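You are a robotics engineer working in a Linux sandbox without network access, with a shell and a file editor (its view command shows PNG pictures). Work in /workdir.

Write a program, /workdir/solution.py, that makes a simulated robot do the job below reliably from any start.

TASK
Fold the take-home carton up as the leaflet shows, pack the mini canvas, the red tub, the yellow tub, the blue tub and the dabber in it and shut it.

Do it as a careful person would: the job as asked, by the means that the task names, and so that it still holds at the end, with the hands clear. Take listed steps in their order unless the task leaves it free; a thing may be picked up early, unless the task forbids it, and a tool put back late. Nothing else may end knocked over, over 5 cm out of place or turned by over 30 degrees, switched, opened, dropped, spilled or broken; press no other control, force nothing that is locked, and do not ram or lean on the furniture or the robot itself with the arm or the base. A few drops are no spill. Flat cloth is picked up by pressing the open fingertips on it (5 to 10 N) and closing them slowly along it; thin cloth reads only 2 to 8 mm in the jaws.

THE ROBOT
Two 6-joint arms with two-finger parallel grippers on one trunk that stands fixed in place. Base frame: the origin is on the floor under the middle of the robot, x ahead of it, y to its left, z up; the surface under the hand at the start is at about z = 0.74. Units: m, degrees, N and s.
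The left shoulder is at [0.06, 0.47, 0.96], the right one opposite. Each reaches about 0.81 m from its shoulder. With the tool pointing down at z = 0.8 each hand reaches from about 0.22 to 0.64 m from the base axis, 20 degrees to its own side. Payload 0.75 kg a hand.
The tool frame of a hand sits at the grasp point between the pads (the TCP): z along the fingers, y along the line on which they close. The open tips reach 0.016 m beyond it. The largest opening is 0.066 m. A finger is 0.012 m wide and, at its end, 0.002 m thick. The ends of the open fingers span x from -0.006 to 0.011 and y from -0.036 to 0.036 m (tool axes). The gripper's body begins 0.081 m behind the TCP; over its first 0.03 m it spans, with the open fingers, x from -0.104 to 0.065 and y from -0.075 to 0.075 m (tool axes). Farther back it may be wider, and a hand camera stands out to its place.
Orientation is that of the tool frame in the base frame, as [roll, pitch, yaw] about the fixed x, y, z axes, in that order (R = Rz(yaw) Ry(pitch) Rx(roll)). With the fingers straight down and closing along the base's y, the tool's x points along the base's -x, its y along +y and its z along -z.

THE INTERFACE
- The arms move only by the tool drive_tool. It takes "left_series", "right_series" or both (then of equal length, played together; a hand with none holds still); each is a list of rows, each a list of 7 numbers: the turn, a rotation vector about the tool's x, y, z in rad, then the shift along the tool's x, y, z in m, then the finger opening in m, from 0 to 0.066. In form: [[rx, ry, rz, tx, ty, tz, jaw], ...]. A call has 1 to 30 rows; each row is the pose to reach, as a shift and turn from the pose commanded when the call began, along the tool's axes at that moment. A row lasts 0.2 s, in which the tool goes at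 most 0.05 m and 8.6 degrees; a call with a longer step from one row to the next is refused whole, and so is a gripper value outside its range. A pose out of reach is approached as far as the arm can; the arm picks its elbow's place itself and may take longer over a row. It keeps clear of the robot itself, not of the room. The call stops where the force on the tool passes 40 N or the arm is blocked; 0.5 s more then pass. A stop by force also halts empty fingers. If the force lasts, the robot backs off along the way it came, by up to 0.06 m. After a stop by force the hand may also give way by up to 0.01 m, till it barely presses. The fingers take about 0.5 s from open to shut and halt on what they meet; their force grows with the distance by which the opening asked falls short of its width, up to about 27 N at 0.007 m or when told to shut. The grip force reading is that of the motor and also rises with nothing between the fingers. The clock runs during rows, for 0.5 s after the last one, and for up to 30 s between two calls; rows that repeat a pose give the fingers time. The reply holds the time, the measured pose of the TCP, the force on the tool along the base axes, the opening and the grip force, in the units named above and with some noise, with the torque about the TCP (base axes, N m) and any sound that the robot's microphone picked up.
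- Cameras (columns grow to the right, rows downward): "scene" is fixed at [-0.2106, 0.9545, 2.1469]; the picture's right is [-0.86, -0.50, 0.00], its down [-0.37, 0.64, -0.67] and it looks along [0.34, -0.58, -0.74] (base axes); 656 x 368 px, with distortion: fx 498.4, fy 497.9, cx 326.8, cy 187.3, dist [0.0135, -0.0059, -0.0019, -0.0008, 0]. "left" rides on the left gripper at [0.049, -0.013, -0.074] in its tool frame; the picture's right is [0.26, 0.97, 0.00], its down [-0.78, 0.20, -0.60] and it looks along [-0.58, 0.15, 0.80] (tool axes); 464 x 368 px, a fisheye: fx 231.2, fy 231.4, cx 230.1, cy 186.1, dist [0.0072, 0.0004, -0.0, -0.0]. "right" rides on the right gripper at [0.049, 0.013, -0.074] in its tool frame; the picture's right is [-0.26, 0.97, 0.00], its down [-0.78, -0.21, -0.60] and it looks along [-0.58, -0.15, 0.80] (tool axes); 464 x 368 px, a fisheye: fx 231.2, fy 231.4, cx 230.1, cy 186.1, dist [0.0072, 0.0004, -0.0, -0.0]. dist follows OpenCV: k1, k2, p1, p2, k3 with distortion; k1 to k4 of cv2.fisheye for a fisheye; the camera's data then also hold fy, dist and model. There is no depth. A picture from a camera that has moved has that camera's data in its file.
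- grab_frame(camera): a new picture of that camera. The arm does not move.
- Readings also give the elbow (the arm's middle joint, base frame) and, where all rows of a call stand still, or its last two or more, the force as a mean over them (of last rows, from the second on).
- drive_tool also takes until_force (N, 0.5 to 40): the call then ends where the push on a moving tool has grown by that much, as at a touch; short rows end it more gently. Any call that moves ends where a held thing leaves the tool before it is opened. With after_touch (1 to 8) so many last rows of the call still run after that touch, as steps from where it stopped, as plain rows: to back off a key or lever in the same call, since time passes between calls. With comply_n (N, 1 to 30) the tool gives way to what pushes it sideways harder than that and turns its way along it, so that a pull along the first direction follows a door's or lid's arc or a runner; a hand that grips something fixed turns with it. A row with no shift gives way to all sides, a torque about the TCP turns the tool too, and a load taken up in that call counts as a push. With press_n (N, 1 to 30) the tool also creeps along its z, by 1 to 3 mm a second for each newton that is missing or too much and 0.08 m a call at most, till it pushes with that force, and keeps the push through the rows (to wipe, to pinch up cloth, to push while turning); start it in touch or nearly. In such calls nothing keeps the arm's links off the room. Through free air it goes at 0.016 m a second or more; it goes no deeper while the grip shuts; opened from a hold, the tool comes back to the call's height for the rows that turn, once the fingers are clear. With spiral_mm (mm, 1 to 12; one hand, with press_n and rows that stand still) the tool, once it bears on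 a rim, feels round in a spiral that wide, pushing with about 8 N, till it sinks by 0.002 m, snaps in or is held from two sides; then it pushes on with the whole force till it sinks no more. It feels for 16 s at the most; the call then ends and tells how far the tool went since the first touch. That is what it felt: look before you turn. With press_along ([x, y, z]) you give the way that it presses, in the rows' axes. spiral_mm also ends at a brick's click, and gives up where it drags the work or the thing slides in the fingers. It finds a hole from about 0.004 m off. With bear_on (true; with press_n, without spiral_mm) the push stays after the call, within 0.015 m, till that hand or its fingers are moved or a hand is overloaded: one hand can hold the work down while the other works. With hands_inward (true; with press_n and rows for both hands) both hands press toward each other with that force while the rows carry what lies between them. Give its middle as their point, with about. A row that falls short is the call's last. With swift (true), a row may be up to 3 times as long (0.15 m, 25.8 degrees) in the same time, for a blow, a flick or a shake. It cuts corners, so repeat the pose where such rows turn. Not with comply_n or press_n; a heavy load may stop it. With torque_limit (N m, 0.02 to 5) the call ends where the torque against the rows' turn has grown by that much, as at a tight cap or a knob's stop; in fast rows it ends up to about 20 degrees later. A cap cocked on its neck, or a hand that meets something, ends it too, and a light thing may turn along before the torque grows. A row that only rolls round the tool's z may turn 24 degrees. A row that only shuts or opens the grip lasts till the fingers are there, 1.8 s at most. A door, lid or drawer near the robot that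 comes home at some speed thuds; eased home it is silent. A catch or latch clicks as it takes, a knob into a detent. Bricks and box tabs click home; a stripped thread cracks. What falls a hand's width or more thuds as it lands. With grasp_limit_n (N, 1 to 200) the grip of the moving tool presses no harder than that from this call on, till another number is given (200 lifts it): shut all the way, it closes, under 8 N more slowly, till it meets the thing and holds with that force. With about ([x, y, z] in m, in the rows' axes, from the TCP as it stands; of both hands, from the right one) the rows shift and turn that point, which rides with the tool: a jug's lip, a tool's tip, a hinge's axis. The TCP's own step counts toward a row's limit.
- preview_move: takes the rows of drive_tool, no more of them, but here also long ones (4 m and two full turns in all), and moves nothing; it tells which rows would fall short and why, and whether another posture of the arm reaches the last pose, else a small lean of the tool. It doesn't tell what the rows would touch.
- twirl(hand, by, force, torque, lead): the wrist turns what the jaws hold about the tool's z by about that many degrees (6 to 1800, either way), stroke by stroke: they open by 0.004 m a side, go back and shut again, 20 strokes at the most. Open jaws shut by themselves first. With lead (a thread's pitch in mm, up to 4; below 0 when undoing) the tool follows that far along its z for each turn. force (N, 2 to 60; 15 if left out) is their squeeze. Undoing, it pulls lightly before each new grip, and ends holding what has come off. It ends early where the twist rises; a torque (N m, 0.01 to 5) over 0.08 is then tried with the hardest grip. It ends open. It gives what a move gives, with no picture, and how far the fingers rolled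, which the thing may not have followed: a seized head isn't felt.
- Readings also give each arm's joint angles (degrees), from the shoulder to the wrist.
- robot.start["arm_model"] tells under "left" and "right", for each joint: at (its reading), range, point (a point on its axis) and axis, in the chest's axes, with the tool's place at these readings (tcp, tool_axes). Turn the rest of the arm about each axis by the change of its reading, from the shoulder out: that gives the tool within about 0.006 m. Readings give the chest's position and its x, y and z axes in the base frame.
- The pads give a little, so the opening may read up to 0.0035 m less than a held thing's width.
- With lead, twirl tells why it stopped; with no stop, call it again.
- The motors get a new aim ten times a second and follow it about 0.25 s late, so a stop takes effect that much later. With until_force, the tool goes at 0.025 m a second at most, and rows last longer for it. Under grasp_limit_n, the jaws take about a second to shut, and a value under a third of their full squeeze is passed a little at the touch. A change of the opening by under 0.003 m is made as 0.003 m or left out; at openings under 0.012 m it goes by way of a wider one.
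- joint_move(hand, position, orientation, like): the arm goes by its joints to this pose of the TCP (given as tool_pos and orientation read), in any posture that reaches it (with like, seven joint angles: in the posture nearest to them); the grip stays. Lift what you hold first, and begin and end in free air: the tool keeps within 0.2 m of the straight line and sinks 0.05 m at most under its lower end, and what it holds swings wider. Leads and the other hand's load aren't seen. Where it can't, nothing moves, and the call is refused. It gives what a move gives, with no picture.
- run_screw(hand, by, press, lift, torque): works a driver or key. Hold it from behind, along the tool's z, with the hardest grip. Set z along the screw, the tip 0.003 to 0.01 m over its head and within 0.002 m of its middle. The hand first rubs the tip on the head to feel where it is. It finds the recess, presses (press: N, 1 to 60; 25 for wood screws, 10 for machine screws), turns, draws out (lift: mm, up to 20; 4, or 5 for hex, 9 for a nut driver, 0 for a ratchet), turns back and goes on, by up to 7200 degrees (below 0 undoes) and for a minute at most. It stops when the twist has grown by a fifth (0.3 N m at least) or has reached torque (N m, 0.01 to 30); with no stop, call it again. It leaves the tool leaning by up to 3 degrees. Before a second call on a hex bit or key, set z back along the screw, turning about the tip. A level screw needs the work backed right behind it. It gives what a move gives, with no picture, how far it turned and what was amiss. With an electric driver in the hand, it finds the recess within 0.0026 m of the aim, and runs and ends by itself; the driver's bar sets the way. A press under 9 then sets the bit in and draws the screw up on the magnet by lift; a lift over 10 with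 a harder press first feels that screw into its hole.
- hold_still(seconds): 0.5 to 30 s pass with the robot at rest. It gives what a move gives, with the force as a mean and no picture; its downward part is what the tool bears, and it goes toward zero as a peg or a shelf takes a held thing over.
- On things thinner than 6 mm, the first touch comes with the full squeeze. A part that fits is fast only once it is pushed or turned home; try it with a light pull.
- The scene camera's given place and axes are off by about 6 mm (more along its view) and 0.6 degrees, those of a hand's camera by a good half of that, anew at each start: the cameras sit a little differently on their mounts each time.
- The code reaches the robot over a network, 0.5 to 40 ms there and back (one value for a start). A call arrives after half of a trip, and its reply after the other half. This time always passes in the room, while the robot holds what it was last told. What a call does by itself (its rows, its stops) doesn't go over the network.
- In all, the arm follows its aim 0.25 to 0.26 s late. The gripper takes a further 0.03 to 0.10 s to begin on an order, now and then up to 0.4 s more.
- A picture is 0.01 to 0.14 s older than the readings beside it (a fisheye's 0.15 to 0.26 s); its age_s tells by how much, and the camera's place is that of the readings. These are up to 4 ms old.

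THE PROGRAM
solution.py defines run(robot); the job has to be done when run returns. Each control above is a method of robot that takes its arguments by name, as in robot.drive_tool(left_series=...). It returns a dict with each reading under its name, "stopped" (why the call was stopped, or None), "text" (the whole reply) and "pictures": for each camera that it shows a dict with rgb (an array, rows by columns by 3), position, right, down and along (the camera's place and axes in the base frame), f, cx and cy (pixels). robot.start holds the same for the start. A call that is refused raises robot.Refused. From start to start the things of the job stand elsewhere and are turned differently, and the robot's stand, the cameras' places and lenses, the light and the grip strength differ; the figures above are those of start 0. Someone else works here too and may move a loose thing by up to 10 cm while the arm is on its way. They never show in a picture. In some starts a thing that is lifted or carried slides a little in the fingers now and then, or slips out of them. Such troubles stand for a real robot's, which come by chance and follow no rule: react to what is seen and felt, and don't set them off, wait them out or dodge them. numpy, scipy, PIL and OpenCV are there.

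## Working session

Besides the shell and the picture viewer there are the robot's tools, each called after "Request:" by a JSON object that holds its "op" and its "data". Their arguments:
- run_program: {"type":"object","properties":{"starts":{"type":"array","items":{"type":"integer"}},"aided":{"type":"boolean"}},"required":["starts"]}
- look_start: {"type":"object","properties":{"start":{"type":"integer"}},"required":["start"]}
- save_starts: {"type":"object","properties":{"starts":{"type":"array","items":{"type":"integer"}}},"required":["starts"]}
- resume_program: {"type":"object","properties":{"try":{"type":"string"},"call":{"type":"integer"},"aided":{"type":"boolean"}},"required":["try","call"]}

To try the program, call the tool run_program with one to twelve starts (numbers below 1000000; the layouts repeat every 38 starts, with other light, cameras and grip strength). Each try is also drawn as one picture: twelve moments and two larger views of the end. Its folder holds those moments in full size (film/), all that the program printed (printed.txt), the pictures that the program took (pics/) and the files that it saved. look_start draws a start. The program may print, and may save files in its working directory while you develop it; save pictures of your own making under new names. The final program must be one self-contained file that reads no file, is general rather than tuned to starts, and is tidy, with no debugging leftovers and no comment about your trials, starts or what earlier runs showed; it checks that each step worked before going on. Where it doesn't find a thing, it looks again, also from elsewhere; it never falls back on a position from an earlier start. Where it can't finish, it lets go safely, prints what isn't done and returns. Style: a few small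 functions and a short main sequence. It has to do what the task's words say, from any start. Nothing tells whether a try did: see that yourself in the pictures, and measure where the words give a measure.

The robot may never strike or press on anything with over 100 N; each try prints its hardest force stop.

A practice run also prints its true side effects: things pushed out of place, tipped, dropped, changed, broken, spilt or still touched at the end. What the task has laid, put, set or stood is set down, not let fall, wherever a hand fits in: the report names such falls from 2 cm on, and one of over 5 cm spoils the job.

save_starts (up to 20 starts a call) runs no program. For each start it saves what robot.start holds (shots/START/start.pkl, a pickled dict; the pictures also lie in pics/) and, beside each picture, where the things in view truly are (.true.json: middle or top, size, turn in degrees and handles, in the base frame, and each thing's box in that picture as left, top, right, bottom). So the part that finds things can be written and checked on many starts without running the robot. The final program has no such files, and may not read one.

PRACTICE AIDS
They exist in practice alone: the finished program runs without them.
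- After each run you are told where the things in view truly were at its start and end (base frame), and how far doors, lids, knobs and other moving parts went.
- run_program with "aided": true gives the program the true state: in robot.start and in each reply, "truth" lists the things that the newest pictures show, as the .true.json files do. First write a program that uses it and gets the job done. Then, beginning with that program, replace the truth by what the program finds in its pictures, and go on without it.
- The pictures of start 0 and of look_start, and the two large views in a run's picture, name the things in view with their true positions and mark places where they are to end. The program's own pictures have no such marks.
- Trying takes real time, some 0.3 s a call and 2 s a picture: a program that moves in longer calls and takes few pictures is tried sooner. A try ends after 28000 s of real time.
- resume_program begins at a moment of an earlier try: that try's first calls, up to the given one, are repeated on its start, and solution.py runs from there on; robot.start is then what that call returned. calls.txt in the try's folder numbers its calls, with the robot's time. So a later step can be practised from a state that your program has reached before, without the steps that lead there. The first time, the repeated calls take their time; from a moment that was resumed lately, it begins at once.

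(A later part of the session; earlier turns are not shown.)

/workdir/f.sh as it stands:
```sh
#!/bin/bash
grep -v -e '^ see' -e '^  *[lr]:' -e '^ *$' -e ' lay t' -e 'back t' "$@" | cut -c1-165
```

```bash
cd /workdir; cat dev/h2.py dev/geo1.py dev/model0.py dev/rig1.py
```

```text
def place(g,x,y,tol=.015):
    for _ in range(2):
        C=g.belief.carton()
        if not OPT.get('fixed') and (np.hypot(C[0,3]-x,C[1,3]-y)>tol or abs(C[1,0])>.1): slide(g,pose(np.eye(3),[x,y,TABLE_Z])); g.aid()
def main(g):
    A=lambda n:g.belief.angles()[n]
    def do(tag,done,op,at=None,tries=3):
        for k in range(tries):
            if done(): break
            if at: place(g,*at)
            op(); g.aid(); mark(g,tag)
        assert done(),tag
        if OPT.get('upto')==tag: raise KeyboardInterrupt
    NEAR,FAR,LID=(.405,-.07),(.37,-.06),(.385,-.11)
    try:
        if not hasattr(g,'begun'): g.begun=1; g.swing(PARK)
        if A('fearL')<30:
            do('scoopL',lambda:A('sideL')>38,lambda:scoop(g,'sideL','right',[-20,-40,-60,0],('sideL',[-20,0,20,40],115)),NEAR)
            do('sideL',lambda:A('sideL')>70,lambda:lay(g,'sideL','right',[-40,-60],148,('sideL',[40,20,60,0],91)),(*NEAR,.025))
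            do('rockR',lambda:A('sideR')>10,lambda:rock(g,'sideR','right',-55,('sideR',[75],-16),55),(*NEAR,.03))
            do('scoopR',lambda:A('sideR')>38,lambda:scoop(g,'sideR','right',[-60,-40],('sideR',[40,20,60,0],91)),FAR)
            do('sideR',lambda:A('sideR')>70,lambda:lay(g,'sideR','right',[-40,-60],148,('sideR',[40,20,60,0],91)),(*FAR,.025))
        for n,hand,at in (('fearR','right',(*FAR,.025)),('bearR','left',FAR),('fearL','right',(.41,-.07)),('bearL','left',(.41,-.07,.025))):
            do(n,lambda:A(n)>65,lambda:fold_ear(g,n,hand),at,2)
        OPT['log']=1
        do('lip',lambda:A('front')>8,lambda:rock(g,'front','left',45,('front',[0],-22),48,.6),None,2)
        do('front',lambda:A('inner')>75,lambda:roll_front(g,'right'),None,1)
        OPT['log']=OPT.get('wl',0)
        for n in ('wingR','wingL','flap'):
            do('scoop'+n,lambda:A(n)>38,lambda:scoop(g,n,'left',*(([0,-30,30],(n,[0,-20,20],135)) if n=='flap' else ([215,235],(n,[195,175,155],110)))),(*LID,.02))
            do(n,lambda:A(n)>75,lambda:lay(g,n,'left',*(([0,-30,30],172,(n,[0,-20,20],150)) if n=='flap' else ([240,255,270],170,(n,[200,180,160],100)))),(*LID,.025),2)
        OPT['log']=1
        do('back',lambda:A('back')>30,lambda:raise_back(g,lift_lid(g)),None,1)
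        shut(g); mark(g,'shut')
        g.robot.hold_still(seconds=3); g.swing(PARK); SIM or g.snap('scene'); g.snap('left'); g.snap('right'); g.state('end','left')
    except KeyboardInterrupt: pass
import itertools
import time
import cv2
import numpy as np
from scipy.spatial import ConvexHull
from scipy.spatial.transform import Rotation as Rot

HANDS = ('left', 'right')
def unit(v):
    v = np.asarray(v, float); return v / np.linalg.norm(v)
def rot(axis, deg): return cv2.Rodrigues(unit(axis) * np.radians(deg))[0]
def pose(R, p):
    T = np.eye(4); T[:3, :3] = R; T[:3, 3] = p; return T
def inv(T): return pose(T[:3, :3].T, -T[:3, :3].T @ T[:3, 3])
def apply(T, p): return np.asarray(p) @ T[:3, :3].T + T[:3, 3]
def aim(z, y):
    z = unit(z); y = unit(np.asarray(y, float) - z * np.dot(y, z)); return np.column_stack([np.cross(y, z), y, z])
def turn_between(A, B): return Rot.from_matrix(B[:3, :3] @ A[:3, :3].T).as_rotvec()
def sind(a): return np.sin(np.radians(a))
def cosd(a): return np.cos(np.radians(a))
from scipy import ndimage
from scipy.spatial import ConvexHull
TABLE_Z = 0.74
CARD = 0.0028
def _mirror(half): return half + [(-u, v) for u, v in half[::-1]]
def _blank():
    """name: (parent, point on the crease, crease axis, outline), in mm on the flat blank."""
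    P = {'base': (None, (0, 0), (1, 0), _mirror([(91.5, -96.5), (91.5, 96.5)])),
         'front': ('base', (0, -96.5), (-1, 0), _mirror([(93.6, -144.7), (93.6, -96.5)])),
         'top': ('front', (0, -144.7), (-1, 0), _mirror([(89.7, -151.5), (90, -144.7)])),
         'inner': ('top', (0, -151.5), (-1, 0), _mirror([(32.5, -196.1), (35, -199), (66, -199), (68.5, -196.1), (86.6, -196.1), (89.7, -151.5)])),
         'back': ('base', (0, 96.5), (1, 0), _mirror([(92, 96.5), (92, 144.5)])),
         'lid': ('back', (0, 144.5), (1, 0), _mirror([(86.7, 144.5), (86.7, 327.7)])),
         'flap': ('lid', (0, 327.7), (1, 0), _mirror([(81.5, 327.7), (69.5, 366.4)]))}
    for n, s in (('L', -1), ('R', 1)):
        f = lambda pts: [(s * u, v) for u, v in pts][::s]
        P['side' + n] = ('base', (s * 91.5, 0), (0, -s), f([(91.5, -93.3), (140, -93.3), (140, 93.3), (91.5, 93.3)]))
        P['fear' + n] = ('side' + n, (0, -93.3), (-1, 0), f([(95.3, -152), (128, -152), (138.1, -133), (138.1, -93.3), (95.3, -93.3)]))
        P['bear' + n] = ('side' + n, (0, 93.3), (1, 0), f([(95.3, 93.3), (138.1, 93.3), (138.1, 128), (128, 147.1), (95.3, 147.1)]))
        P['wing' + n] = ('lid', (s * 86.7, 0), (0, -s), f([(86.7, 149.2), (97, 152.4), (107, 160.6), (117, 173.6), (127.3, 193), (127.3, 304.5), (86.7, 320.2)]))
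    return {n: (p, np.array([*h, 0]) / 1000 + [0, 0, CARD / 2], np.array([*a, 0.]), np.array(o) / 1000) for n, (p, h, a, o) in P.items()}
PANELS = _blank()
SLOTS = [np.array([(s * 33, -92.1), (s * 69.5, -92.1), (s * 69.5, -87.3), (s * 33, -87.3)][::s]) / 1000 for s in (-1, 1)]

def fold(angles):
    """Each panel's place in the carton's frame at these crease angles."""
    F = {'base': np.eye(4)}
    for n, (parent, h, axis, _) in PANELS.items():
        if parent:
            R = rot(axis, angles.get(n, 0.)); F[n] = F[parent] @ pose(R, h - R @ h)
    return F

def inside(poly, q):
    a, b = poly, np.roll(poly, -1, 0); x, y = q[:, :1], q[:, 1:2]
    cross = ((a[:, 1] > y) != (b[:, 1] > y)) & (x < (b[:, 0] - a[:, 0]) * (y - a[:, 1]) / (b[:, 1] - a[:, 1] + 1e-12) + a[:, 0])
    return cross.sum(1) % 2 == 1

def rim_points(step=0.004):
    """Points on the blank's cut outline: panel, place, outward normal."""
    out = []
    for n, (_, _, _, o) in PANELS.items():
        for a, b in zip(o, np.roll(o, -1, 0)):
            L = np.linalg.norm(b - a); d = (b - a) / L; k = int(L / step)
            for t in (np.arange(k) + .5) / max(k, 1):
                out.append((n, a + (b - a) * t, np.array([d[1], -d[0]])))
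    names, p, nrm = (np.array(x) for x in zip(*out))
    gap = np.ones(len(p))
    for off in (0.006, 0.001):
        for _, _, _, o in PANELS.values(): gap[inside(o, p + off * nrm)] = off
    return names, p, nrm, gap
def finger_outline(gap):
    pts, tan = [], []
    for s in (-1, 1):
        d = np.linspace(2, 50, 20); pts.append(np.c_[-1.18 - .346 * d, s * (gap * 500 + .03 + .092 * d), 16 - d]); tan.append(np.tile([-.346 * s, .092, -s], (20, 1)))
        k = np.linspace(.2, .8, 6); pts.append(np.c_[-1.18 + 9.75 * k, s * (gap * 500 + .03) + 0 * k, 16 + 0 * k]); tan.append(np.tile([-s, 0, 0], (6, 1)))
        d = np.linspace(2, 35, 20); pts.append(np.c_[8.57 + .209 * d, s * (gap * 500 + 2.2 + .406 * d), 16 - d]); tan.append(np.tile([-.209 * s, -.406, s], (20, 1)))
    return np.vstack(pts) / 1000, np.vstack(tan)
def fit_mount(c, M0, gap):
    p, t3 = finger_outline(gap); x = np.zeros(6); prior = np.array([.0035] * 3 + [.005] * 3)
    M = lambda x: pose(Rot.from_rotvec(x[3:]).as_matrix() @ M0[:3, :3], M0[:3, 3] + x[:3])
    for W in [25, 15, 8, 4, 3, 2]:
        uv = c.project(p, M(x)); t = c.project(p + t3 * 1e-4, M(x)) - uv; t /= np.linalg.norm(t, axis=1)[:, None]; n = -np.c_[t[:, 1], -t[:, 0]]
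        g = cv2.GaussianBlur(np.minimum(c.rgb.max(2), 255 if W < 5 else 110).astype(np.float32), (0, 0), 0.7)
        s = np.arange(-W - 1, W + 1.01, .5); q = (uv[:, None] + n[:, None] * s[None, :, None]).astype(np.float32)
        pr = cv2.remap(g, q[..., 0], q[..., 1], cv2.INTER_LINEAR); e0 = np.clip(pr[:, 2:] - pr[:, :-2], 0, None); e = e0 * (pr[:, 1:-1] < 170); s = s[1:-1]
        j = (e * np.exp(-.5 * (s / W) ** 2)).argmax(1); w = (e0 * (abs(np.arange(len(s)) - j[:, None]) <= 3)) ** 2
        tgt = uv + n * ((w * s).sum(1) / (w.sum(1) + 1e-9))[:, None]; ok = e.max(1) > 5
        f = lambda x: ((c.project(p, M(x)) - tgt) * n).sum(1)
        for _ in range(6):
            r = f(x); J = np.stack([(f(x + 1e-5 * e) - r) / 1e-5 for e in np.eye(6)], 1)
            sg = max(.5, W / 4); w = ok / (1 + (r / sg) ** 2) / sg ** 2
            x = x - np.linalg.solve(J.T @ (J * w[:, None]) + np.diag(prior ** -2), J.T @ (w * r) + x / prior ** 2)
    return M(x)

STIFFNESS = np.radians([58, 175, 150, 60, 37, 10])
FRICTION = np.array([.2, .85, .5, .6, .35, .75])
SAG = np.array([0, -.25, .1, 0, 0, 0])
OPEN = 0.066

def between(A, B, t):
    return turned(A, turn_between(A, B) * t, (B - A)[:3, 3] * t)

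class Arm:
    """One arm's readings and commands."""
    def __init__(s, name, reply):
        s.name = name; s.take(reply)
        s.jaw = OPEN; s.restart()
    def take(s, r):
        h = s.name
        s.read = pose(Rot.from_euler('xyz', r[h + '_orientation'], degrees=True).as_matrix(), r[h + '_tool_pos'])
        s.q = joints_of(h, r); s.force = np.array(r[h + '_wrist_force']); s.gap = r[h + '_finger_gap']; s.grip = r[h + '_grasp_force']
    def restart(s):
        s.command = s.goal = s.read; s.aimed = s.q; s.slack = np.zeros(6); s.trim = np.zeros(6); s.push = np.zeros(3)
    def catch_up(s, share=1., most=2):
        """Adds to the next commands what the arm has fallen short by."""
        J = Belief.arm_jacobian(s.name, s.q)[:, :6] * np.array([.1, .1, .1, 1, 1, 1])[:, None]
        short = np.degrees(np.linalg.solve(J.T @ J + 1e-4 * np.eye(6), J.T @ np.r_[.1 * turn_between(s.read, s.goal), (s.goal - s.read)[:3, 3]]))
        s.trim += np.clip(share * short, -most, most); s.aimed = s.aimed - short
    def order(s, T, push):
        """The pose to command so that the soft arm comes to T while it pushes with this force."""
        q = solve(s.name, T, s.aimed)[0]
        s.slack = np.clip(s.slack + (q - s.aimed) / 0.3, -1, 1); s.aimed = q; s.goal = T; s.push = push
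        J = Belief.arm_jacobian(s.name, q)[:, :6]
        e = J @ np.radians(s.slack * FRICTION + SAG + s.trim + J[3:].T @ push / STIFFNESS)
        return turned(T, e[:3], e[3:])

class Rig:
    def __init__(s, robot):
        s.robot = robot; s.arm = {h: Arm(h, robot.start) for h in HANDS}; s.last = robot.start; s.belief = None
        s.mount = {}
        for h, a in s.arm.items():
            cam = Cam(robot.start['pictures'][h]); s.mount[h] = fit_mount(cam, inv(a.read) @ cam.T, a.gap)
    def take(s, reply):
        s.last = reply
        for h, a in s.arm.items():
            q, F = a.q, a.force; a.take(reply); moved = abs(a.q - q).max(); load = np.linalg.norm(a.force - F) * (moved > 0.15)
            sd = np.radians(abs(a.q - q) * .006 + np.array([.05, .05, .07, .2, .2, .2]) * (min(moved / 3, 1) + load / 15))
            if s.belief: s.belief.loosen(Belief.ARM[h], [*sd, *[min(moved, 30) * 2e-5] * 3])
    def tool(s, h): return s.belief.true_tool(h, s.arm[h].read, s.arm[h].q)
    def wanted(s, h): return s.belief.true_tool(h, s.arm[h].goal, s.arm[h].aimed)
    def as_read(s, h, T, like):
        return s.belief.true_tool(h, T, solve(h, T, like)[0], sign=-1)
    def drive(s, plans, step=0.03, turn=7., **options):
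        """plans: for each hand a list of (true pose, opening, push), of equal lengths; passes through them in even rows."""
        knots = {h: [(s.arm[h].goal, s.arm[h].jaw, s.arm[h].push)] + [(s.as_read(h, T, s.arm[h].aimed), j, np.array(f, float)) for T, j, f in P] for h, P in plans.items()}
        rows = {h: [] for h in plans}
        for k in range(len(next(iter(plans.values())))):
            ends = {h: P[k:k + 2] for h, P in knots.items()}
            n = max(max(np.linalg.norm((b[0] - a[0])[:3, 3]) / step, np.degrees(np.linalg.norm(turn_between(a[0], b[0]))) / turn) for a, b in ends.values())
            n = max(1, int(np.ceil(n)))
            for t in np.arange(1, n + 1) / n:
                for h, (a, b) in ends.items():
                    rows[h].append((s.arm[h].order(between(a[0], b[0], t), a[2] + (b[2] - a[2]) * t), a[1] + (b[1] - a[1]) * t))
        return s.send(rows, **options)
    def send(s, rows, **options):
        limit = 3 if options.get('swift') else 1; even = {h: [] for h in rows}
        for k in range(len(next(iter(rows.values())))):
            ends = {h: (r[k - 1][0] if k else s.arm[h].command, *r[k]) for h, r in rows.items()}
            n = int(max(max(np.linalg.norm((b - a)[:3, 3]) / .049, np.linalg.norm(turn_between(a, b)) / .148) for a, b, _ in ends.values()) / limit) + 1
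            for h, (a, b, jaw) in ends.items(): even[h] += [(between(a, b, (i + 1) / n), jaw) for i in range(n)]
        for k in range(0, len(next(iter(even.values()))), 30):
            series = {}
            for h, r in even.items():
                a = s.arm[h]; local = [(inv(a.command) @ T, jaw) for T, jaw in r[k:k + 30]]
                series[h + '_series'] = [[float(v) for v in (*Rot.from_matrix(D[:3, :3]).as_rotvec(), *D[:3, 3], np.clip(jaw, 0, OPEN))] for D, jaw in local]
                a.command, a.jaw = r[k:k + 30][-1]
            s.take(s.robot.drive_tool(**series, **options))
            if s.last['stopped']:
                for h, a in s.arm.items():
                    if h in rows or np.linalg.norm(a.force) < 12 < np.linalg.norm(a.push): a.restart()
                return False
        return True
    def travel(s, goals, jaws=None):
        """Up, across and down through free air."""
        for h in HANDS:
            near = h not in goals and any(room(h, s.wanted(h), [], [balls(k, T)]) < 25 for k, T in goals.items())
            if near and not s.arm[h].push.any(): goals = {**goals, h: PARK[h]}
        starts = {h: s.wanted(h) for h in goals}; card = np.einsum('nij,nj->ni', s.belief.frames()[E_PANEL, :3], np.c_[E_POINT, np.ones(len(E_POINT))])
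        def above(h, T):
            line = np.linspace(apply(starts[h], TIP), apply(goals[h], TIP), 12); near = np.linalg.norm(card[:, None, :2] - line[:, :2], axis=2).min(1) < 0.07
            return raised(T, max(0, card[near, 2].max(initial=0.795) + 0.035 - apply(T, TIP)[2]) * 1000)
        far = any(np.linalg.norm((T - starts[h])[:2, 3]) > 0.02 or np.linalg.norm(turn_between(T, starts[h])) > 0.6 for h, T in goals.items())
        s.swing(*([{h: above(h, T) for h, T in poses.items()} for poses in (starts, goals)] if far else []), goals, jaws=jaws)
    def go(s, h, T=None, jaw=None, push=(0, 0, 0), **options):
        return s.drive({h: [(s.wanted(h) if T is None else T, s.arm[h].jaw if jaw is None else jaw, push)]}, **options)
    def swing(s, *stops, jaws=None):
        """Quick moves through free air, turning as the joints would."""
        plans = {h: [] for h in stops[0]}; last = {h: s.wanted(h) for h in plans}
        for k, goals in enumerate(stops):
            ends = {h: (last[h], T, solve(h, last[h])[0], solve(h, T)[0]) for h, T in goals.items()}; last = goals
            n = int(np.ceil(max(max(abs(q1 - q0).max() / 18, np.linalg.norm((B - A)[:3, 3]) / .07, np.linalg.norm(turn_between(A, B)) / .3) for A, B, q0, q1 in ends.values()) - 0.05))
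            for h, (A, B, q0, q1) in ends.items():
                s.arm[h].trim[:] = 0; jaw = (jaws or {}).get(h, s.arm[h].jaw) if k or len(stops) == 1 else s.arm[h].jaw
                plans[h] += [(pose((chain(h, q0 + (q1 - q0) * t)[0] if t < 1 else B)[:3, :3], (A + (B - A) * t)[:3, 3]), jaw, (0, 0, 0)) for t in np.arange(1, n + 1) / max(n, 1)]
        return not any(plans.values()) or s.drive(plans, step=.1, turn=22, swift=True)
    def settle(s, goals, within=0.001, tries=2):
        """Brings hands that are in free air exactly to these poses."""
        for _ in range(tries):
            plans = {}
            for h, T in goals.items():
                a = s.arm[h]; now = s.tool(h)
                if np.linalg.norm(apply(T, TIP) - apply(now, TIP)) < within and np.linalg.norm(turn_between(now, T)) < 15 * within: continue
                a.catch_up(); plans[h] = [(T, a.jaw, a.push)]
            if not plans: return
            s.drive(plans)
    def look(s, h):
        time.sleep(0.25)
        reply = s.robot.grab_frame(camera=h); pic = reply['pictures'][h]; a = s.arm[h]
        if h + '_tool_pos' in reply: s.take(reply)
        share, found = s.belief.update(pic, h, a.read, a.q, s.mount[h])
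        if found > 0.5: s.belief.accept()
        return pic, share, found

TIP = np.array([0.0037, 0, 0.016])
def tip(side=0, gap=0.): return TIP + [0, side * gap / 2, 0]
```

```bash
cd /workdir; cat dev/cam0.py dev/kin0.py dev/track0.py dev/lab1.py
```

```text
class Cam:
    """A picture with its lens and its place (camera to base)."""
    def __init__(s, pic):
        s.rgb = pic['rgb']; s.fish = pic.get('model') == 'fisheye'
        s.f = np.array([pic['f'], pic.get('fy', pic['f'])]); s.c = np.array([pic['cx'], pic['cy']])
        s.k = np.zeros(5); d = np.asarray(pic.get('dist', []), float); s.k[:len(d)] = d
        R = np.column_stack([pic['right'], pic['down'], pic['along']])
        s.T = pose(Rot.from_matrix(R).as_matrix(), pic['position'])
    def lens(s, q):
        q = np.asarray(q, float); k = s.k
        if s.fish:
            r = np.hypot(q[..., 0], q[..., 1]) + 1e-12; t = np.arctan2(r, q[..., 2]); t2 = t * t
            xy = q[..., :2] * (t * (1 + t2 * (k[0] + t2 * (k[1] + t2 * (k[2] + t2 * k[3])))) / r)[..., None]
        else:
            z = np.maximum(q[..., 2], 1e-3); x, y = q[..., 0] / z, q[..., 1] / z; r2 = np.minimum(x * x + y * y, 3)
            g = 1 + r2 * (k[0] + r2 * (k[1] + r2 * k[4]))
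            xy = np.stack([x * g + 2 * k[2] * x * y + k[3] * (r2 + 2 * x * x), y * g + k[2] * (r2 + 2 * y * y) + 2 * k[3] * x * y], -1)
        return xy * s.f + s.c
    def project(s, p, T=None):
        return s.lens(apply(inv(s.T if T is None else T), p))
    def ray(s, uv):
        xy = (np.asarray(uv, float) - s.c) / s.f; g = xy.copy()
        for _ in range(8):
            if s.fish:
                t = np.linalg.norm(g, axis=-1, keepdims=True) + 1e-12
                q = np.concatenate([g / t * np.sin(t), np.cos(t)], -1)
            else: q = np.concatenate([g, np.ones_like(g[..., :1])], -1)
            g = g + xy - (s.lens(q) - s.c) / s.f
        return q / np.linalg.norm(q, axis=-1, keepdims=True)
    def on_plane(s, uv, z, T=None):
        T = s.T if T is None else T; d = s.ray(uv) @ T[:3, :3].T
        return T[:3, 3] + d * ((z - T[2, 3]) / d[..., 2])[..., None]
SHOULDER = {'left': np.array([0.06, 0.47, 0.96]), 'right': np.array([0.06, -0.47, 0.96])}
UPPER, KINK, FORE, HAND = np.hypot(0.3, 0.06), np.degrees(np.arctan(0.2)), 0.3, 0.1997
X, Y, Z = np.eye(3)
TOOL = np.array([[0, 0, 1], [0, 1, 0], [-1, 0, 0.]])
def joints_of(h, reading):
    q = np.delete(np.array(reading[h + '_joint angles'], float), 2)
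    return q * ([-1, 1, 1, -1, 1, -1] if h == 'left' else 1)
def chain(h, q):
    """Tool pose, and each joint's point and axis."""
    R0 = rot(Z, q[0]); s = SHOULDER[h]
    e = s + R0 @ rot(Y, q[1] + KINK) @ Z * UPPER
    R2 = R0 @ rot(Y, q[1] + q[2] - 90); w = e + R2[:, 0] * FORE
    R3 = R2 @ rot(X, q[3]); R5 = R3 @ rot(Y, q[4]) @ rot(X, q[5])
    return pose(R5 @ TOOL, w + R5[:, 0] * HAND), np.array([s, s, e, w, w, w]), np.array([Z, R0[:, 1], R0[:, 1], R2[:, 0], R3[:, 1], R5[:, 0]])
def solve(h, T, like=None):
    d = T[:3, 3] - HAND * T[:3, 2] - SHOULDER[h]; L = np.linalg.norm(d)
    q0 = np.degrees(np.arctan2(d[1], d[0]))
    bend = np.degrees(np.arccos(np.clip((L * L - UPPER ** 2 - FORE ** 2) / (2 * UPPER * FORE), -1, 1)))
    lean = np.degrees(np.arctan2(np.hypot(d[0], d[1]), d[2]) - np.arctan2(FORE * np.sin(np.radians(bend)), UPPER + FORE * np.cos(np.radians(bend))))
    q1, q2 = lean - KINK, bend + KINK
    M = (rot(Z, q0) @ rot(Y, q1 + q2 - 90)).T @ T[:3, :3] @ TOOL.T
    q4 = np.degrees(np.arccos(np.clip(M[0, 0], -1, 1))); q3 = np.degrees(np.arctan2(M[1, 0], -M[2, 0])); q5 = np.degrees(np.arctan2(M[0, 1], M[0, 2]))
    q = np.array([q0, q1, q2, q3, q4, q5])
    if like is not None and like[4] < 0: q[3:] = (q3 + 360) % 360 - 180, -q4, (q5 + 360) % 360 - 180
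    return q, L
NAMES = list(PANELS)
HINGES = NAMES[1:]
def _lineage(n): return [] if n == 'base' else _lineage(PANELS[n][0]) + [n]
MOVED_BY = np.array([[j in _lineage(n) for j in HINGES] for n in NAMES])
def _edges(step=0.005):
    """Points along the panels' borders: panel, place, outward normal, and the panel creased on there (or -1)."""
    out = []
    for i, n in enumerate(NAMES):
        for o in [PANELS[n][3]] + ([s[::-1] for s in SLOTS] if n == 'base' else []):
            for a, b in zip(o, np.roll(o, -1, 0)):
                L = np.linalg.norm(b - a); m = np.array([(b - a)[1], -(b - a)[0]]) / L; k = round(L / step)
                for t in (np.arange(k) + .5) / max(k, 1):
                    p = a + (b - a) * t
                    near = [j for j, c in enumerate(NAMES) if j != i and inside(PANELS[c][3], (p + 0.0005 * m)[None])[0]]
                    if not near or near[0] > i:
                        out += [(i, (*p, z), (*m, 0), near[0] if near else -1) for z in (0, CARD)]
    return [np.array(c) for c in zip(*out)]
E_PANEL, E_POINT, E_OUT, E_CREASE = _edges()
def _hull(o):
    v = o[ConvexHull(o).vertices]; d = np.roll(v, -1, 0) - v; m = np.c_[d[:, 1], -d[:, 0]] / np.linalg.norm(d, axis=1)[:, None]
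    return m, (m * v).sum(1)
HULLS = [_hull(PANELS[n][3]) for n in NAMES]

def panel_hits(F, eye, points):
    """For each panel, where the line of sight to each point meets it (1 is at the point), or inf."""
    out = np.full((len(NAMES), len(points)), np.inf)
    for i, (m, c) in enumerate(HULLS):
        I = inv(F[i]); e = apply(I, eye); d = apply(I, points) - e
        for z in (0.0003, CARD - 0.0003):
            t = (z - e[2]) / np.where(abs(d[:, 2]) < 1e-9, 1e-9, d[:, 2])
            ok = (((e[:2] + d[:, :2] * t[:, None]) @ m.T - c).max(1) < -0.0003) & (t > 0)
            out[i] = np.minimum(out[i], np.where(ok, t, np.inf))
    return out

def turned(T, w, d):
    return pose(Rot.from_rotvec(w).as_matrix() @ T[:3, :3], T[:3, 3] + d)

class Belief:
    """A Kalman filter over the carton's pose, its crease angles and the errors of both arms."""
    CARTON, ANGLES, ARM = slice(0, 6), slice(6, 20), {'left': slice(20, 29), 'right': slice(29, 38)}
    def __init__(s, C):
        s.C0 = C; s.x = np.zeros(38)
        arm = [*np.radians([.5, .6, .8, 2, 2, 2]), .002, .002, .002]
        s.P = np.diag(np.array([.002, .002, .05, .015, .015, .0002] + [.003] * 14 + arm * 2) ** 2)
    def carton(s, x=None):
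        x = s.x if x is None else x; return turned(s.C0, x[:3], x[3:6])
    def angles(s): return dict(zip(HINGES, np.degrees(s.x[s.ANGLES])))
    def frames(s, x=None):
        x = s.x if x is None else x; F = fold(dict(zip(HINGES, np.degrees(x[s.ANGLES])))); C = s.carton(x)
        return np.array([C @ F[n] for n in NAMES])
    def reset(s, i, value, sd):
        s.x[i] = value; s.P[i, :] = s.P[:, i] = 0; s.P[i, i] = sd ** 2
    def expect(s, name, deg, sd): s.reset(6 + HINGES.index(name), np.radians(deg), np.radians(sd))
    def loosen(s, part, sd): s.P[part, part] += np.diag(np.square(sd))
    def shaken(s, shift, turn, tilt=0.):
        """The carton may have slid, turned and tipped by about this much (m, degrees)."""
        s.C0 = s.carton(); s.x[:6] = 0
        s.loosen(s.CARTON, [*np.radians([tilt, tilt, turn]), shift, shift, np.radians(tilt) * .08])
    def level(s):
        C = s.carton(); s.C0 = pose(rot(Z, np.degrees(np.arctan2(C[1, 0], C[0, 0]))), [*C[:2, 3], TABLE_Z]); s.x[:6] = 0
        for i, sd in ((0, .002), (1, .002), (5, .0002)): s.reset(i, 0, sd)
    @staticmethod
    def arm_jacobian(h, q):
        T, P, A = chain(h, q)
        return np.block([[A.T, np.zeros((3, 3))], [np.cross(A, T[:3, 3] - P).T, np.eye(3)]])
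    def true_tool(s, h, T, q, x=None, sign=1):
        e = sign * s.arm_jacobian(h, q) @ (s.x if x is None else x)[s.ARM[h]]; return turned(T, e[:3], e[3:])

    def sight(s, cam, h, T, q, mount, x):
        """The edges in view: pixel, normal, kind, and the normal shift's derivative by the state."""
        F = s.frames(x); tool = s.true_tool(h, T, q, x); eye = tool @ mount
        R = F[E_PANEL, :3, :3]; top = E_POINT[:, 2] > 0; crease = E_CREASE >= 0
        bend = np.where(crease, x[5 + E_CREASE], 0)
        local = E_POINT - E_OUT * (top * np.tan(np.clip(bend, 0, 2.1) / 2) * CARD / 2)[:, None]
        p = np.einsum('nij,nj->ni', R, local) + F[E_PANEL, :3, 3]; m = np.einsum('nij,nj->ni', R, E_OUT)
        up = R[:, :, 2] * np.where(top, 1, -1)[:, None]; v = eye[:3, 3] - p; far = np.linalg.norm(v, axis=1)
        face, cut = (up * v).sum(1) / far > 0.05, (m * v).sum(1) / far > 0.05
        uv = cam.project(p, eye); H, W = cam.rgb.shape[:2]
        k = np.flatnonzero((face | cut & ~crease) & (uv > 3).all(1) & (uv < [W - 4, H - 4]).all(1) & (p[:, 2] > TABLE_Z - .02))
        hits = panel_hits(F, eye[:3, 3], p[k]); col = np.arange(len(k))
        hits[E_PANEL[k], col] = np.inf; hits[np.where(crease[k], E_CREASE[k], E_PANEL[k]), col] = np.inf
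        first = hits.min(0); keep = first > 1 - 0.0005 / far[k]; k = k[keep]; backed = np.isfinite(first[keep])
        p, uv, face, cut, crease = p[k], uv[k], face[k], cut[k], crease[k]
        D = np.stack([(cam.project(p + 1e-4 * e, eye) - uv) / 1e-4 for e in np.eye(3)], -1)
        t = np.einsum('nij,nj->ni', D, np.cross(up[k], m[k])); size = np.linalg.norm(t, axis=1); t /= size[:, None]
        n = np.c_[t[:, 1], -t[:, 0]]; g = np.einsum('ni,nij->nj', n, D)
        flip = np.sign((g * np.where(face[:, None], m[k], up[k])).sum(1))[:, None]; n, g = n * flip, g * flip
        kind = np.where(crease, np.where(abs(bend[k]) < .45, 3, 2), np.where(face, np.where(cut | ~backed, 0, 2), 1))
        band = np.where(cut, abs((g * up[k]).sum(1)) * CARD, 0)
        J = np.zeros((len(k), 38)); J[:, :3] = np.cross(p - F[0, :3, 3], g); J[:, 3:6] = g
        for j, name in enumerate(HINGES):
            J[:, 6 + j] = MOVED_BY[E_PANEL[k], j] * (np.cross(p - apply(F[j + 1], PANELS[name][1]), g) @ (F[j + 1, :3, :3] @ PANELS[name][2]))
        J[:, s.ARM[h]] = -np.c_[np.cross(p - tool[:3, 3], g), g] @ s.arm_jacobian(h, q)
        weight = np.clip(size * 0.005 / 4, 0, 1) * np.where((kind == 1) & (band < 2.5), 0, 1) * np.array([1, .5, .5, .25])[kind]
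        k2 = weight > 0
        return uv[k2], n[k2], kind[k2], J[k2], weight[k2], E_PANEL[k][k2]

    @staticmethod
    def profiles(grey, blind, uv, n, kind, reach):
        """How strongly the picture shows each edge at each shift along its normal."""
        d = np.arange(-reach - 2, reach + 2.1, 0.5 if reach < 8 else 1.); step = round(1 / (d[1] - d[0]))
        def sample(img, side, border):
            w = (uv[:, None] + n[:, None] * d[None, :, None] + side * n[:, None, ::-1] * [1, -1]).astype(np.float32)
            return cv2.remap(img, w[..., 0], w[..., 1], cv2.INTER_LINEAR, borderValue=border)
        g = sum(sample(grey, a, 0) for a in (-2, 0, 2)) / 3; a = 2 * step; mid = g[:, a:-a]
        fall = g[:, step:-3 * step] - g[:, 3 * step:-step]
        e = np.choose(kind[:, None], [fall, -fall, 1.5 * abs(fall), 3 * (np.minimum(g[:, :-2 * a], g[:, 2 * a:]) - mid)])
        hidden = sample(blind, 0, 1)[:, a:-a] > 0
        return d[a:-a], np.where(hidden, 0, np.clip(e, 0, None)), hidden[:, hidden.shape[1] // 2]

    def update(s, pic, h, T, q, mount):
        """Fits the model to a hand camera's picture. Returns the share of edges found, for each panel and in all."""
        cam = Cam(pic); view = (cam, h, T, q, mount)
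        light = np.percentile(cam.rgb[..., 0], 90)
        blind = cv2.dilate(cv2.morphologyEx((cam.rgb.max(2) < 0.36 * light).astype(np.uint8), cv2.MORPH_OPEN, np.ones((6, 6))), np.ones((7, 7))).astype(np.float32)
        log = np.log(cam.rgb[..., 0].astype(np.float32) + 0.25 * light)
        x = s.x.copy(); info = np.linalg.inv(s.P); P = s.P
        for round_, keep in enumerate((1, .6, .35, .2, .12, .07, .04, 0, 0)):
            uv, n, kind, J, weight, panel = s.sight(*view, x)
            if len(uv) < 15: return {}, 0.
            sd = np.clip(keep * np.sqrt(((J @ s.P) * J).sum(1)), 0, 20) + 0.8
            reach = int(min(40, 2.5 * np.percentile(sd, 90)))
            d, e, hidden = s.profiles(cv2.GaussianBlur(log, (0, 0), 0.6 + reach / 25), blind, uv, n, kind, reach)
            peak = (e >= np.roll(e, 1, 1)) & (e > np.roll(e, -1, 1)); peak[:, [0, -1]] = False
            like = peak * np.clip((e - 0.012) / 0.08, 0, 1) * (1 + e)
            lo, hi = np.roll(e, 1, 1), np.roll(e, -1, 1)
            at = d + (d[1] - d[0]) * np.clip((hi - lo) / (2 * (2 * e - lo - hi) + 1e-6), -.5, .5)
            dx = np.zeros(38)
            for _ in range(4):
                w = like * np.exp(-0.5 * ((at - (J @ dx)[:, None]) / sd[:, None]) ** 2)
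                total = w.sum(1); r = (w * at).sum(1) / (total + 1e-9)
                w = weight * ~hidden * total / (total + 0.15) / (2 * sd) ** 2
                A = J.T @ (J * w[:, None]) + info
                dx = np.linalg.solve(A, J.T @ (w * r) - info @ (x - s.x))
            x += dx
        found = (total > 0.2) * weight * ~hidden; seen = weight * ~hidden * (kind < 2)
        share = {n: ((found * (kind < 2))[panel == i].sum(), seen[panel == i].sum()) for i, n in enumerate(NAMES)}
        s.debug = (uv, n, kind, hidden, total, r)
        s.fit = x, np.linalg.inv(A)
        return share, (found * (kind < 2)).sum() / (seen.sum() + 5)
    def accept(s): s.x, s.P = s.fit[0], (s.fit[1] + s.fit[1].T) / 2
import builtins, pickle
np.set_printoptions(suppress=True,linewidth=200)
SIM=globals().get('SIM')
if not SIM:
    _LOG=open('log.txt','w')
    def print(*a): builtins.print(*a,file=_LOG); _LOG.flush()
NICE={'left side':'sideL','right side':'sideR','left front ear':'fearL','right front ear':'fearR','left back ear':'bearL','right back ear':'bearR','front wall':'front','wall top':'top','inner wall':'inner','back wall':'back','lid':'lid','lid flap':'flap','left lid wing':'wingL','right lid wing':'wingR'}
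class Lab(Rig):
    def __init__(s,robot):
        s.truth={}; s.log=[]; s.moves=[]; s.fresh=set(); super().__init__(robot); s.note(robot.start)
        t=s.truth['carton']; s.belief=Belief(pose(rot(Z,t['yaw']),[*t['centre'][:2],TABLE_Z])); s.aid()
    def note(s,r):
        if r.get('truth'): s.fresh=set()
        for t in r.get('truth') or []:
            n=t['name'].replace('take-home ','').replace('carton ',''); n=NICE.get(n,n); s.truth[n]=t; s.fresh.add(n)
    def take(s,r):
        super().take(r); s.note(r)
        extra=[l for l in r['text'].split('\n') if l and not l.startswith(('left_','right_','clock','chest','stops so far','left joints','right joints'))]
        if extra or r['stopped']:
            m=' '.join(extra or [r['stopped']]).replace(', approached as far as the arm can','').replace('(the readings are from after the stop)','').replace('the commanded pose is now the measured one','')[:150]; key=''.join(c for c in m if c.isalpha())
            if key!=s.__dict__.get('moan'): print('   !!',s.robot.n,m)
            s.moan=key
    def aid(s,sd=1.):
        """Takes the carton's place and angles from the truth."""
        B=s.belief
        if 'carton' in s.fresh:
            t=s.truth['carton']; B.C0=pose(rot(Z,t['yaw']),[*t['centre'][:2],TABLE_Z]); k=np.radians(t['tilt']+.15)
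            for i,d in enumerate([k,k,.006,.0005,.0005,k*.08]): B.reset(i,0,d)
        for n in HINGES:
            if n in s.fresh: B.expect(n,s.truth[n]['now'],sd)
    def see(s,h,tag='',aid=True):
        if aid and not SIM: s.note(s.robot.grab_frame(camera=h)) if False else None
        if aid: s.aid()
        before=pickle.dumps(s.belief); pic,share,found=s.look(h); a=s.arm[h]
        if aid and found>.5: pass
        if not SIM: s.log.append(dict(tag=tag,cam=h,pic=pic,read=a.read,q=a.q,mount=s.mount[h],truth={n:s.truth[n] for n in s.fresh},belief=before,n=s.robot.n)); pickle.dump(s.log,open('log.pkl','wb'))
        J=Belief.arm_jacobian(h,a.q); e=J@s.belief.x[Belief.ARM[h]]
        msg=f' see {h} {tag} {found:.2f} err {np.degrees(e[:3]).round(1)} {(e[3:]*1000).round(1)}'
        if SIM: msg+=f' off by {((apply(inv(s.belief.carton())@s.tool(h),TIP)-apply(inv(SIM.body("base"))@SIM.body(h),TIP))*1000).round(1)}'
        print(msg)
    def pick(s,*opts):
        s.rng=s.__dict__.get('rng') or np.random.default_rng(int(s.mount['left'][0,3]*1e7)); return [o[s.rng.integers(len(o))] for o in opts]
    def snap(s,cam,tag=''):
        r=s.robot.grab_frame(camera=cam); s.note(r)
        if not SIM: s.log.append(dict(tag=tag,cam=cam,pic=r['pictures'][cam])); pickle.dump(s.log,open('log.pkl','wb'))
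    def state(s,tag,*hands,view=None):
        t=s.truth['carton']; C=pose(rot(Z,t['yaw']),[*t['centre'][:2],TABLE_Z]); out=f"#{s.robot.n} {tag} t={s.last['clock']:.1f}"
        said=s.__dict__.setdefault('said',{})
        for h in hands:
            a=s.arm[h]
            if h!=hands[0]: out+=f' | hold {np.linalg.norm(a.force):.0f}'; continue
            out+=f" | {h[0]} {(apply(inv(C)@s.tool(h),TIP)*1000).round(0)} e{(C[:3,:3].T@(a.read-a.goal)[:3,3]*1000).round(0)} F{(C[:3,:3].T@a.force).round(0)} gap {a.gap*1000:.1f}/{a.grip:.0f}"
        out+=' | '+' '.join(f"{n}={s.truth[n]['now']:.0f}" for n in HINGES if n in s.fresh and abs(s.truth[n]['now']-said.get(n,0))>1.6)+f" | {t['centre']} {t['yaw']} {t['tilt']}"
        said.update({n:s.truth[n]['now'] for n in HINGES if n in s.fresh and abs(s.truth[n]['now']-said.get(n,0))>1.6})
        print(out.replace('. ',' ').replace('.]',']').replace('  ',' ').replace('[ ','['))
        if SIM:
            print('      ',' '.join(w for w in SIM.touch().split() if not (len(hands)>1 and w.startswith(hands[1][0]+':') and ('>base' in w or '>lid' in w))),*[f'q{h[0]}{s.arm[h].q.round(0).astype(int).tolist()}' for h in hands if abs(s.arm[h].q[4])<15 or s.arm[h].q[1]>64 or abs(s.arm[h].q[[3,5]]).max()>165],SIM.hits or ''); SIM.hits={}
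            if view is not False: SIM.view(**{**VIEW,**OPT.get('view',{}),**(view or {})},tag=tag)
VIEW=dict(az=-100,el=15,width=.45)
class Counted:
    """Counts calls and keeps the rig's state before each, for resuming."""
    def __init__(s,robot,n=0): s._r=robot; s.n=n; s.start=robot.start; s.Refused=robot.Refused; s.rig=None; s.states={}
    def keep(s):
        if s.rig: s.states[s.n]=pickle.dumps(_plain(s.rig))
    def save(s): pickle.dump(s.states,open('states.pkl','wb'))
    def __getattr__(s,name):
        def call(**kw):
            s.n+=1; return getattr(s._r,name)(**kw)
        return call
def _plain(g):
    d={k:v for k,v in g.__dict__.items() if k not in('robot','log','arm','belief','last')}
    d['last']={k:v for k,v in g.last.items() if k!='pictures'}; d['arm']={h:a.__dict__ for h,a in g.arm.items()}
    d['belief']={k:v for k,v in g.belief.__dict__.items() if k not in('debug','fit')}
    return d
Belief.__reduce__=lambda s:(dict,([(k,v) for k,v in s.__dict__.items() if k not in('debug','fit')],))
def _revive(cls,d): o=cls.__new__(cls); o.__dict__.update(d); return o
def mark(g,tag):
    g.robot.keep(); print(f'== mark {g.robot.n} {tag}')
    if not SIM: g.robot.save()
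def run(robot):
    st=globals().get('RESUME'); r=Counted(robot,st[0] if st else 0)
    if st and st[1]:
        d=pickle.loads(st[1]); g=_revive(Lab,d); g.arm={h:_revive(Arm,a) for h,a in d['arm'].items()}; g.belief=_revive(Belief,d['belief']); g.robot=r; g.log=[]
    elif st:
        g=Lab.__new__(Lab); g.truth={}; g.log=[]; g.fresh=set(); g.robot=r; g.arm={h:Arm(h,robot.start) for h in HANDS}; g.last=robot.start; g.mount={h:np.array(m) for h,m in st[2].items()}
        g.note(r.grab_frame(camera='scene')); g.belief=Belief(np.eye(4)); g.aid()
    else: g=Lab(r)
    r.rig=g
    try: main(g)
    except Exception:
        import traceback; print(traceback.format_exc())
    mark(g,'end'); return g
```

```bash
cd /workdir; for s in 10 15; do echo == $s; ./f.sh runs/031_start$s/log.txt | sed -n '/mark .* bearL/,$p' | tail -60; done
```

```text
== 10
== mark 275 bearL
 stance front right along 0 lean 0 tilt 0 side -1 score 14.0
 stance sideL left along 45 lean 30 tilt 0 side -1 score -11.0
 stance front right along 0 lean -15 tilt -15 side -1 score 12.7
  bears 17.9 reads [-1. -1. 29.]
#287 grip t=316.8 | l [-93 37 32] e[-0 -4 2] F[-1 2 0] gap 2.3/11 | hold 30 | | [0.424, -0.072, 0.742] 5.0 0
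   !! 288 left hand out of reach: row 8 (row 8: the arm is stretched; short by 0.011 m and 2.0 degrees)
#289 rock t=319.1 | l [-93 12 102] e[-1 -25 19] F[-4 9 -2] gap 2.3/11 | hold 30 | front=34 back=-2 sideR=89 | [0.426, -0.088, 0.796] 5.0 34
#292 rocked t=322.7 | l [-94 30 93] e[1 -21 14] F[0 1 -4] gap 30.4/0 | front=14 back=-0 | [0.425, -0.081, 0.742] 4.0 0
== mark 292 lip
 stance front left along 0 lean 15 tilt 15 side 1 score 12.5
 stance front right along 0 lean -18 tilt 0 side -1 score 5.8
 stance front left along -40 lean 0 tilt 15 side 1 score 10.7
   !! 293 left hand out of reach: row 7 (row 7: joint 2 at its end (1 is at the shoulder); short by 0.007 m and 10.0 degrees)
  bears 21.9 reads [  8. -13.  12.]
#304 over t=334.5 | r [-5 -178  45] e[3 -3 1] F[1 -0 -6] gap 0.0/0 | hold 16 | front=30 top=6 inner=5 | [0.421, -0.075, 0.741] 4.0 0
#306 over t=335.7 | r [-7 -126  81] e[0 3 4] F[-7 -4 3] gap 0.0/0 | hold 13 | front=67 top=8 inner=7 sideL=84 fearL=86 fearR=87 | [0.421, -0.073, 0.741] 4.0 0
#308 over t=337.2 | r [-10 -112  52] e[-3 5 -5] F[0 -1 3] gap 43.3/0 | hold 16 | front=90 top=5 inner=4 fearL=90 fearR=90 | [0.421, -0.073, 0.741] 4.0 0
#310 over t=338.2 | r [-3 -99 62] e[3 -4 1] F[-7 -6 5] gap 43.0/0 | hold 16 | top=14 inner=11 | [0.421, -0.073, 0.741] 4.0 0
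#312 over t=339.4 | r [-3 -87 54] e[3 -3 0] F[1 -5 -1] gap 48.8/0 | hold 16 | top=43 fearL=94 sideR=86 fearR=96 | [0.421, -0.073, 0.741] 4.0 0
#314 over t=341.3 | r [-8 -78 42] e[-2 3 -1] F[-6 -6 6] gap 46.0/1 | hold 15 | top=77 sideL=87 fearL=98 fearR=98 | [0.421, -0.073, 0.741] 4.0 0
#316 over t=342.8 | r [-9 -81 30] e[-3 3 -4] F[-6 -7 9] gap 34.7/1 | hold 15 | top=98 inner=26 sideL=90 fearL=93 sideR=90 fearR=93 | [0.421, -0.073, 0.741] 4.0 0
#318 over t=343.9 | r [-9 -85 23] e[-2 4 2] F[-3 -4 8] gap 26.4/6 | hold 16 | inner=49 | [0.421, -0.073, 0.741] 4.0 0
#320 over t=344.9 | r [-8 -86 18] e[-2 6 7] F[1 -0 16] gap 22.6/9 | hold 13 | inner=58 fearL=91 | [0.421, -0.073, 0.741] 4.0 0
#322 pinch t=345.9 | r [-9 -87 22] e[-6 7 -2] F[13  9 -10] gap 20.6/15 | hold 18 | front=89 top=97 inner=62 fearR=90 | [0.42, -0.075, 0.744] 3.0 1
#325 rolled t=347.1 | r [-1 -101  84] e[0 -6 4] F[-1 0 -5] gap 30.5/0 | | [0.419, -0.076, 0.741] 3.0 0
   !! 326 left hand out of reach: row 5 (row 5: the arm is stretched; short by 0.022 m and 0.0 degrees)
== mark 326 front
Traceback (most recent call last):
  File "solution.py", line 502, in run
    try: main(g)
         ~~~~^^^
  File "solution.py", line 863, in main
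    do('front',lambda:A('inner')>75,lambda:roll_front(g,'right'),None,1)
    ~~^^^^^^^^^^^^^^^^^^^^^^^^^^^^^^^^^^^^^^^^^^^^^^^^^^^^^^^^^^^^^^^^^^
  File "solution.py", line 848, in do
    assert done(),tag
           ~~~~^^
AssertionError: front
== mark 326 end
== 15
== mark 357 bearL
 stance front right along 0 lean 0 tilt 0 side -1 score 14.0
 stance sideL left along 45 lean 8 tilt 0 side -1 score -9.7
 stance front right along 0 lean -15 tilt -15 side -1 score 12.3
  bears 15.3 reads [-7. -6. 27.]
#368 grip t=389.5 | l [-93 39 27] e[1 -2 -1] F[-1 -1 1] gap 2.4/13 | hold 28 | | [0.42, -0.069, 0.741] 2.0 0
   !! 369 left hand out of reach: row 5 (row 5: joint 2 at its end (1 is at the shoulder); short by 0.012 m and 3.0 degrees)
#370 rock t=391.1 | l [-94 28 74] e[-0 4 -7] F[-2 3 -1] gap 2.4/13 | hold 28 | front=20 back=-2 | [0.42, -0.075, 0.775] 2.0 20
#373 rocked t=394.8 | l [-97 44 75] e[-2 8 -2] F[0 -1 -3] gap 30.2/0 | front=6 back=0 | [0.419, -0.066, 0.742] 2.0 0
== mark 373 lip
 stance front right along 0 lean 0 tilt 0 side -1 score 14.8
 stance sideL left along 45 lean 8 tilt 0 side -1 score -7.9
 stance front right along 0 lean -15 tilt -15 side -1 score 13.7
  bears 14.5 reads [ 4. -1. 26.]
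#383 grip t=404.1 | l [-95 44 24] e[-1 4 -4] F[-3 9 1] gap 2.4/13 | hold 27 | front=0 sideL=84 | [0.419, -0.066, 0.742] 2.0 0
#385 rock t=405.9 | l [-94 30 80] e[-1 4 -1] F[-3 5 -1] gap 2.4/12 | hold 28 | front=24 back=-2 sideR=89 | [0.419, -0.074, 0.782] 2.0 25
#388 rocked t=409.6 | l [-99 43 80] e[-4 6 2] F[2 -1 -4] gap 30.2/0 | front=8 back=-0 | [0.415, -0.066, 0.742] 0.0 0
== mark 388 lip
 stance front left along 0 lean 15 tilt 15 side 1 score 12.6
 stance front right along 0 lean -18 tilt 0 side -1 score 5.7
 stance front left along -40 lean 0 tilt 15 side 1 score 10.7
  bears 16.0 reads [-5.  8. 25.]
#399 over t=420.6 | r [-5 -181  44] e[0 -7 0] F[-1 -2 -5] gap 0.0/3 | hold 29 | front=25 top=8 inner=7 | [0.415, -0.066, 0.741] 0.0 0
#401 over t=421.8 | r [-7 -124  81] e[-1 2 4] F[-7 -4 2] gap 0.0/2 | hold 28 | front=68 sideR=86 fearR=87 | [0.416, -0.066, 0.741] 0.0 0
#403 over t=423.2 | r [-10 -111  54] e[-4 3 -4] F[1 -1 3] gap 43.5/0 | hold 28 | front=90 top=5 inner=4 fearL=90 fearR=90 | [0.416, -0.066, 0.741] 0.0 0
#405 over t=424.8 | r [-3 -96 61] e[3 -5 -0] F[-6 -8 4] gap 42.9/0 | hold 26 | top=16 inner=12 fearL=97 fearR=105 | [0.416, -0.066, 0.741] 0.0 0
#407 over t=426.0 | r [-3 -81 55] e[3 1 2] F[-1 -6 -3] gap 48.9/0 | hold 29 | top=45 sideL=83 fearL=102 fearR=114 | [0.416, -0.066, 0.741] 0.0 0
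#409 over t=427.9 | r [-4 -77 43] e[2 1 -1] F[-3 -7 8] gap 46.2/1 | hold 28 | top=65 inner=25 sideL=85 fearR=104 | [0.416, -0.066, 0.741] 0.0 0
#411 over t=429.4 | r [-6 -80 31] e[-0 0 -3] F[-5 -9 8] gap 36.2/3 | hold 27 | inner=61 fearL=94 fearR=94 | [0.416, -0.066, 0.741] 0.0 0
#413 over t=430.4 | r [-7 -86 20] e[-1 -0 0] F[-6 -12  8] gap 23.8/5 | hold 28 | top=69 inner=87 sideL=88 fearL=92 sideR=88 fearR=92 | [0.416, -0.066, 0.741] 0.0 0
#415 over t=431.7 | r [-7 -89  9] e[-1 0 -2] F[-2 -6 8] gap 17.3/4 | hold 27 | top=67 inner=102 fearL=90 fearR=90 | [0.416, -0.066, 0.741] 0.0 0
#417 pinch t=432.7 | r [-8 -93 14] e[-2  0 -11] F[14 6 -8] gap 8.6/15 | hold 30 | inner=112 | [0.416, -0.066, 0.743] 0.0 1
#420 rolled t=434.0 | r [-3 -95 80] e[-0 -2 1] F[0 0 -4] gap 29.7/0 | | [0.415, -0.066, 0.741] 0.0 0
== mark 421 front
Traceback (most recent call last):
  File "solution.py", line 502, in run
    try: main(g)
         ~~~~^^^
  File "solution.py", line 863, in main
    do('front',lambda:A('inner')>75,lambda:roll_front(g,'right'),None,1)
    ~~^^^^^^^^^^^^^^^^^^^^^^^^^^^^^^^^^^^^^^^^^^^^^^^^^^^^^^^^^^^^^^^^^^
  File "solution.py", line 848, in do
    assert done(),tag
           ~~~~^^
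AssertionError: front
== mark 421 end
```

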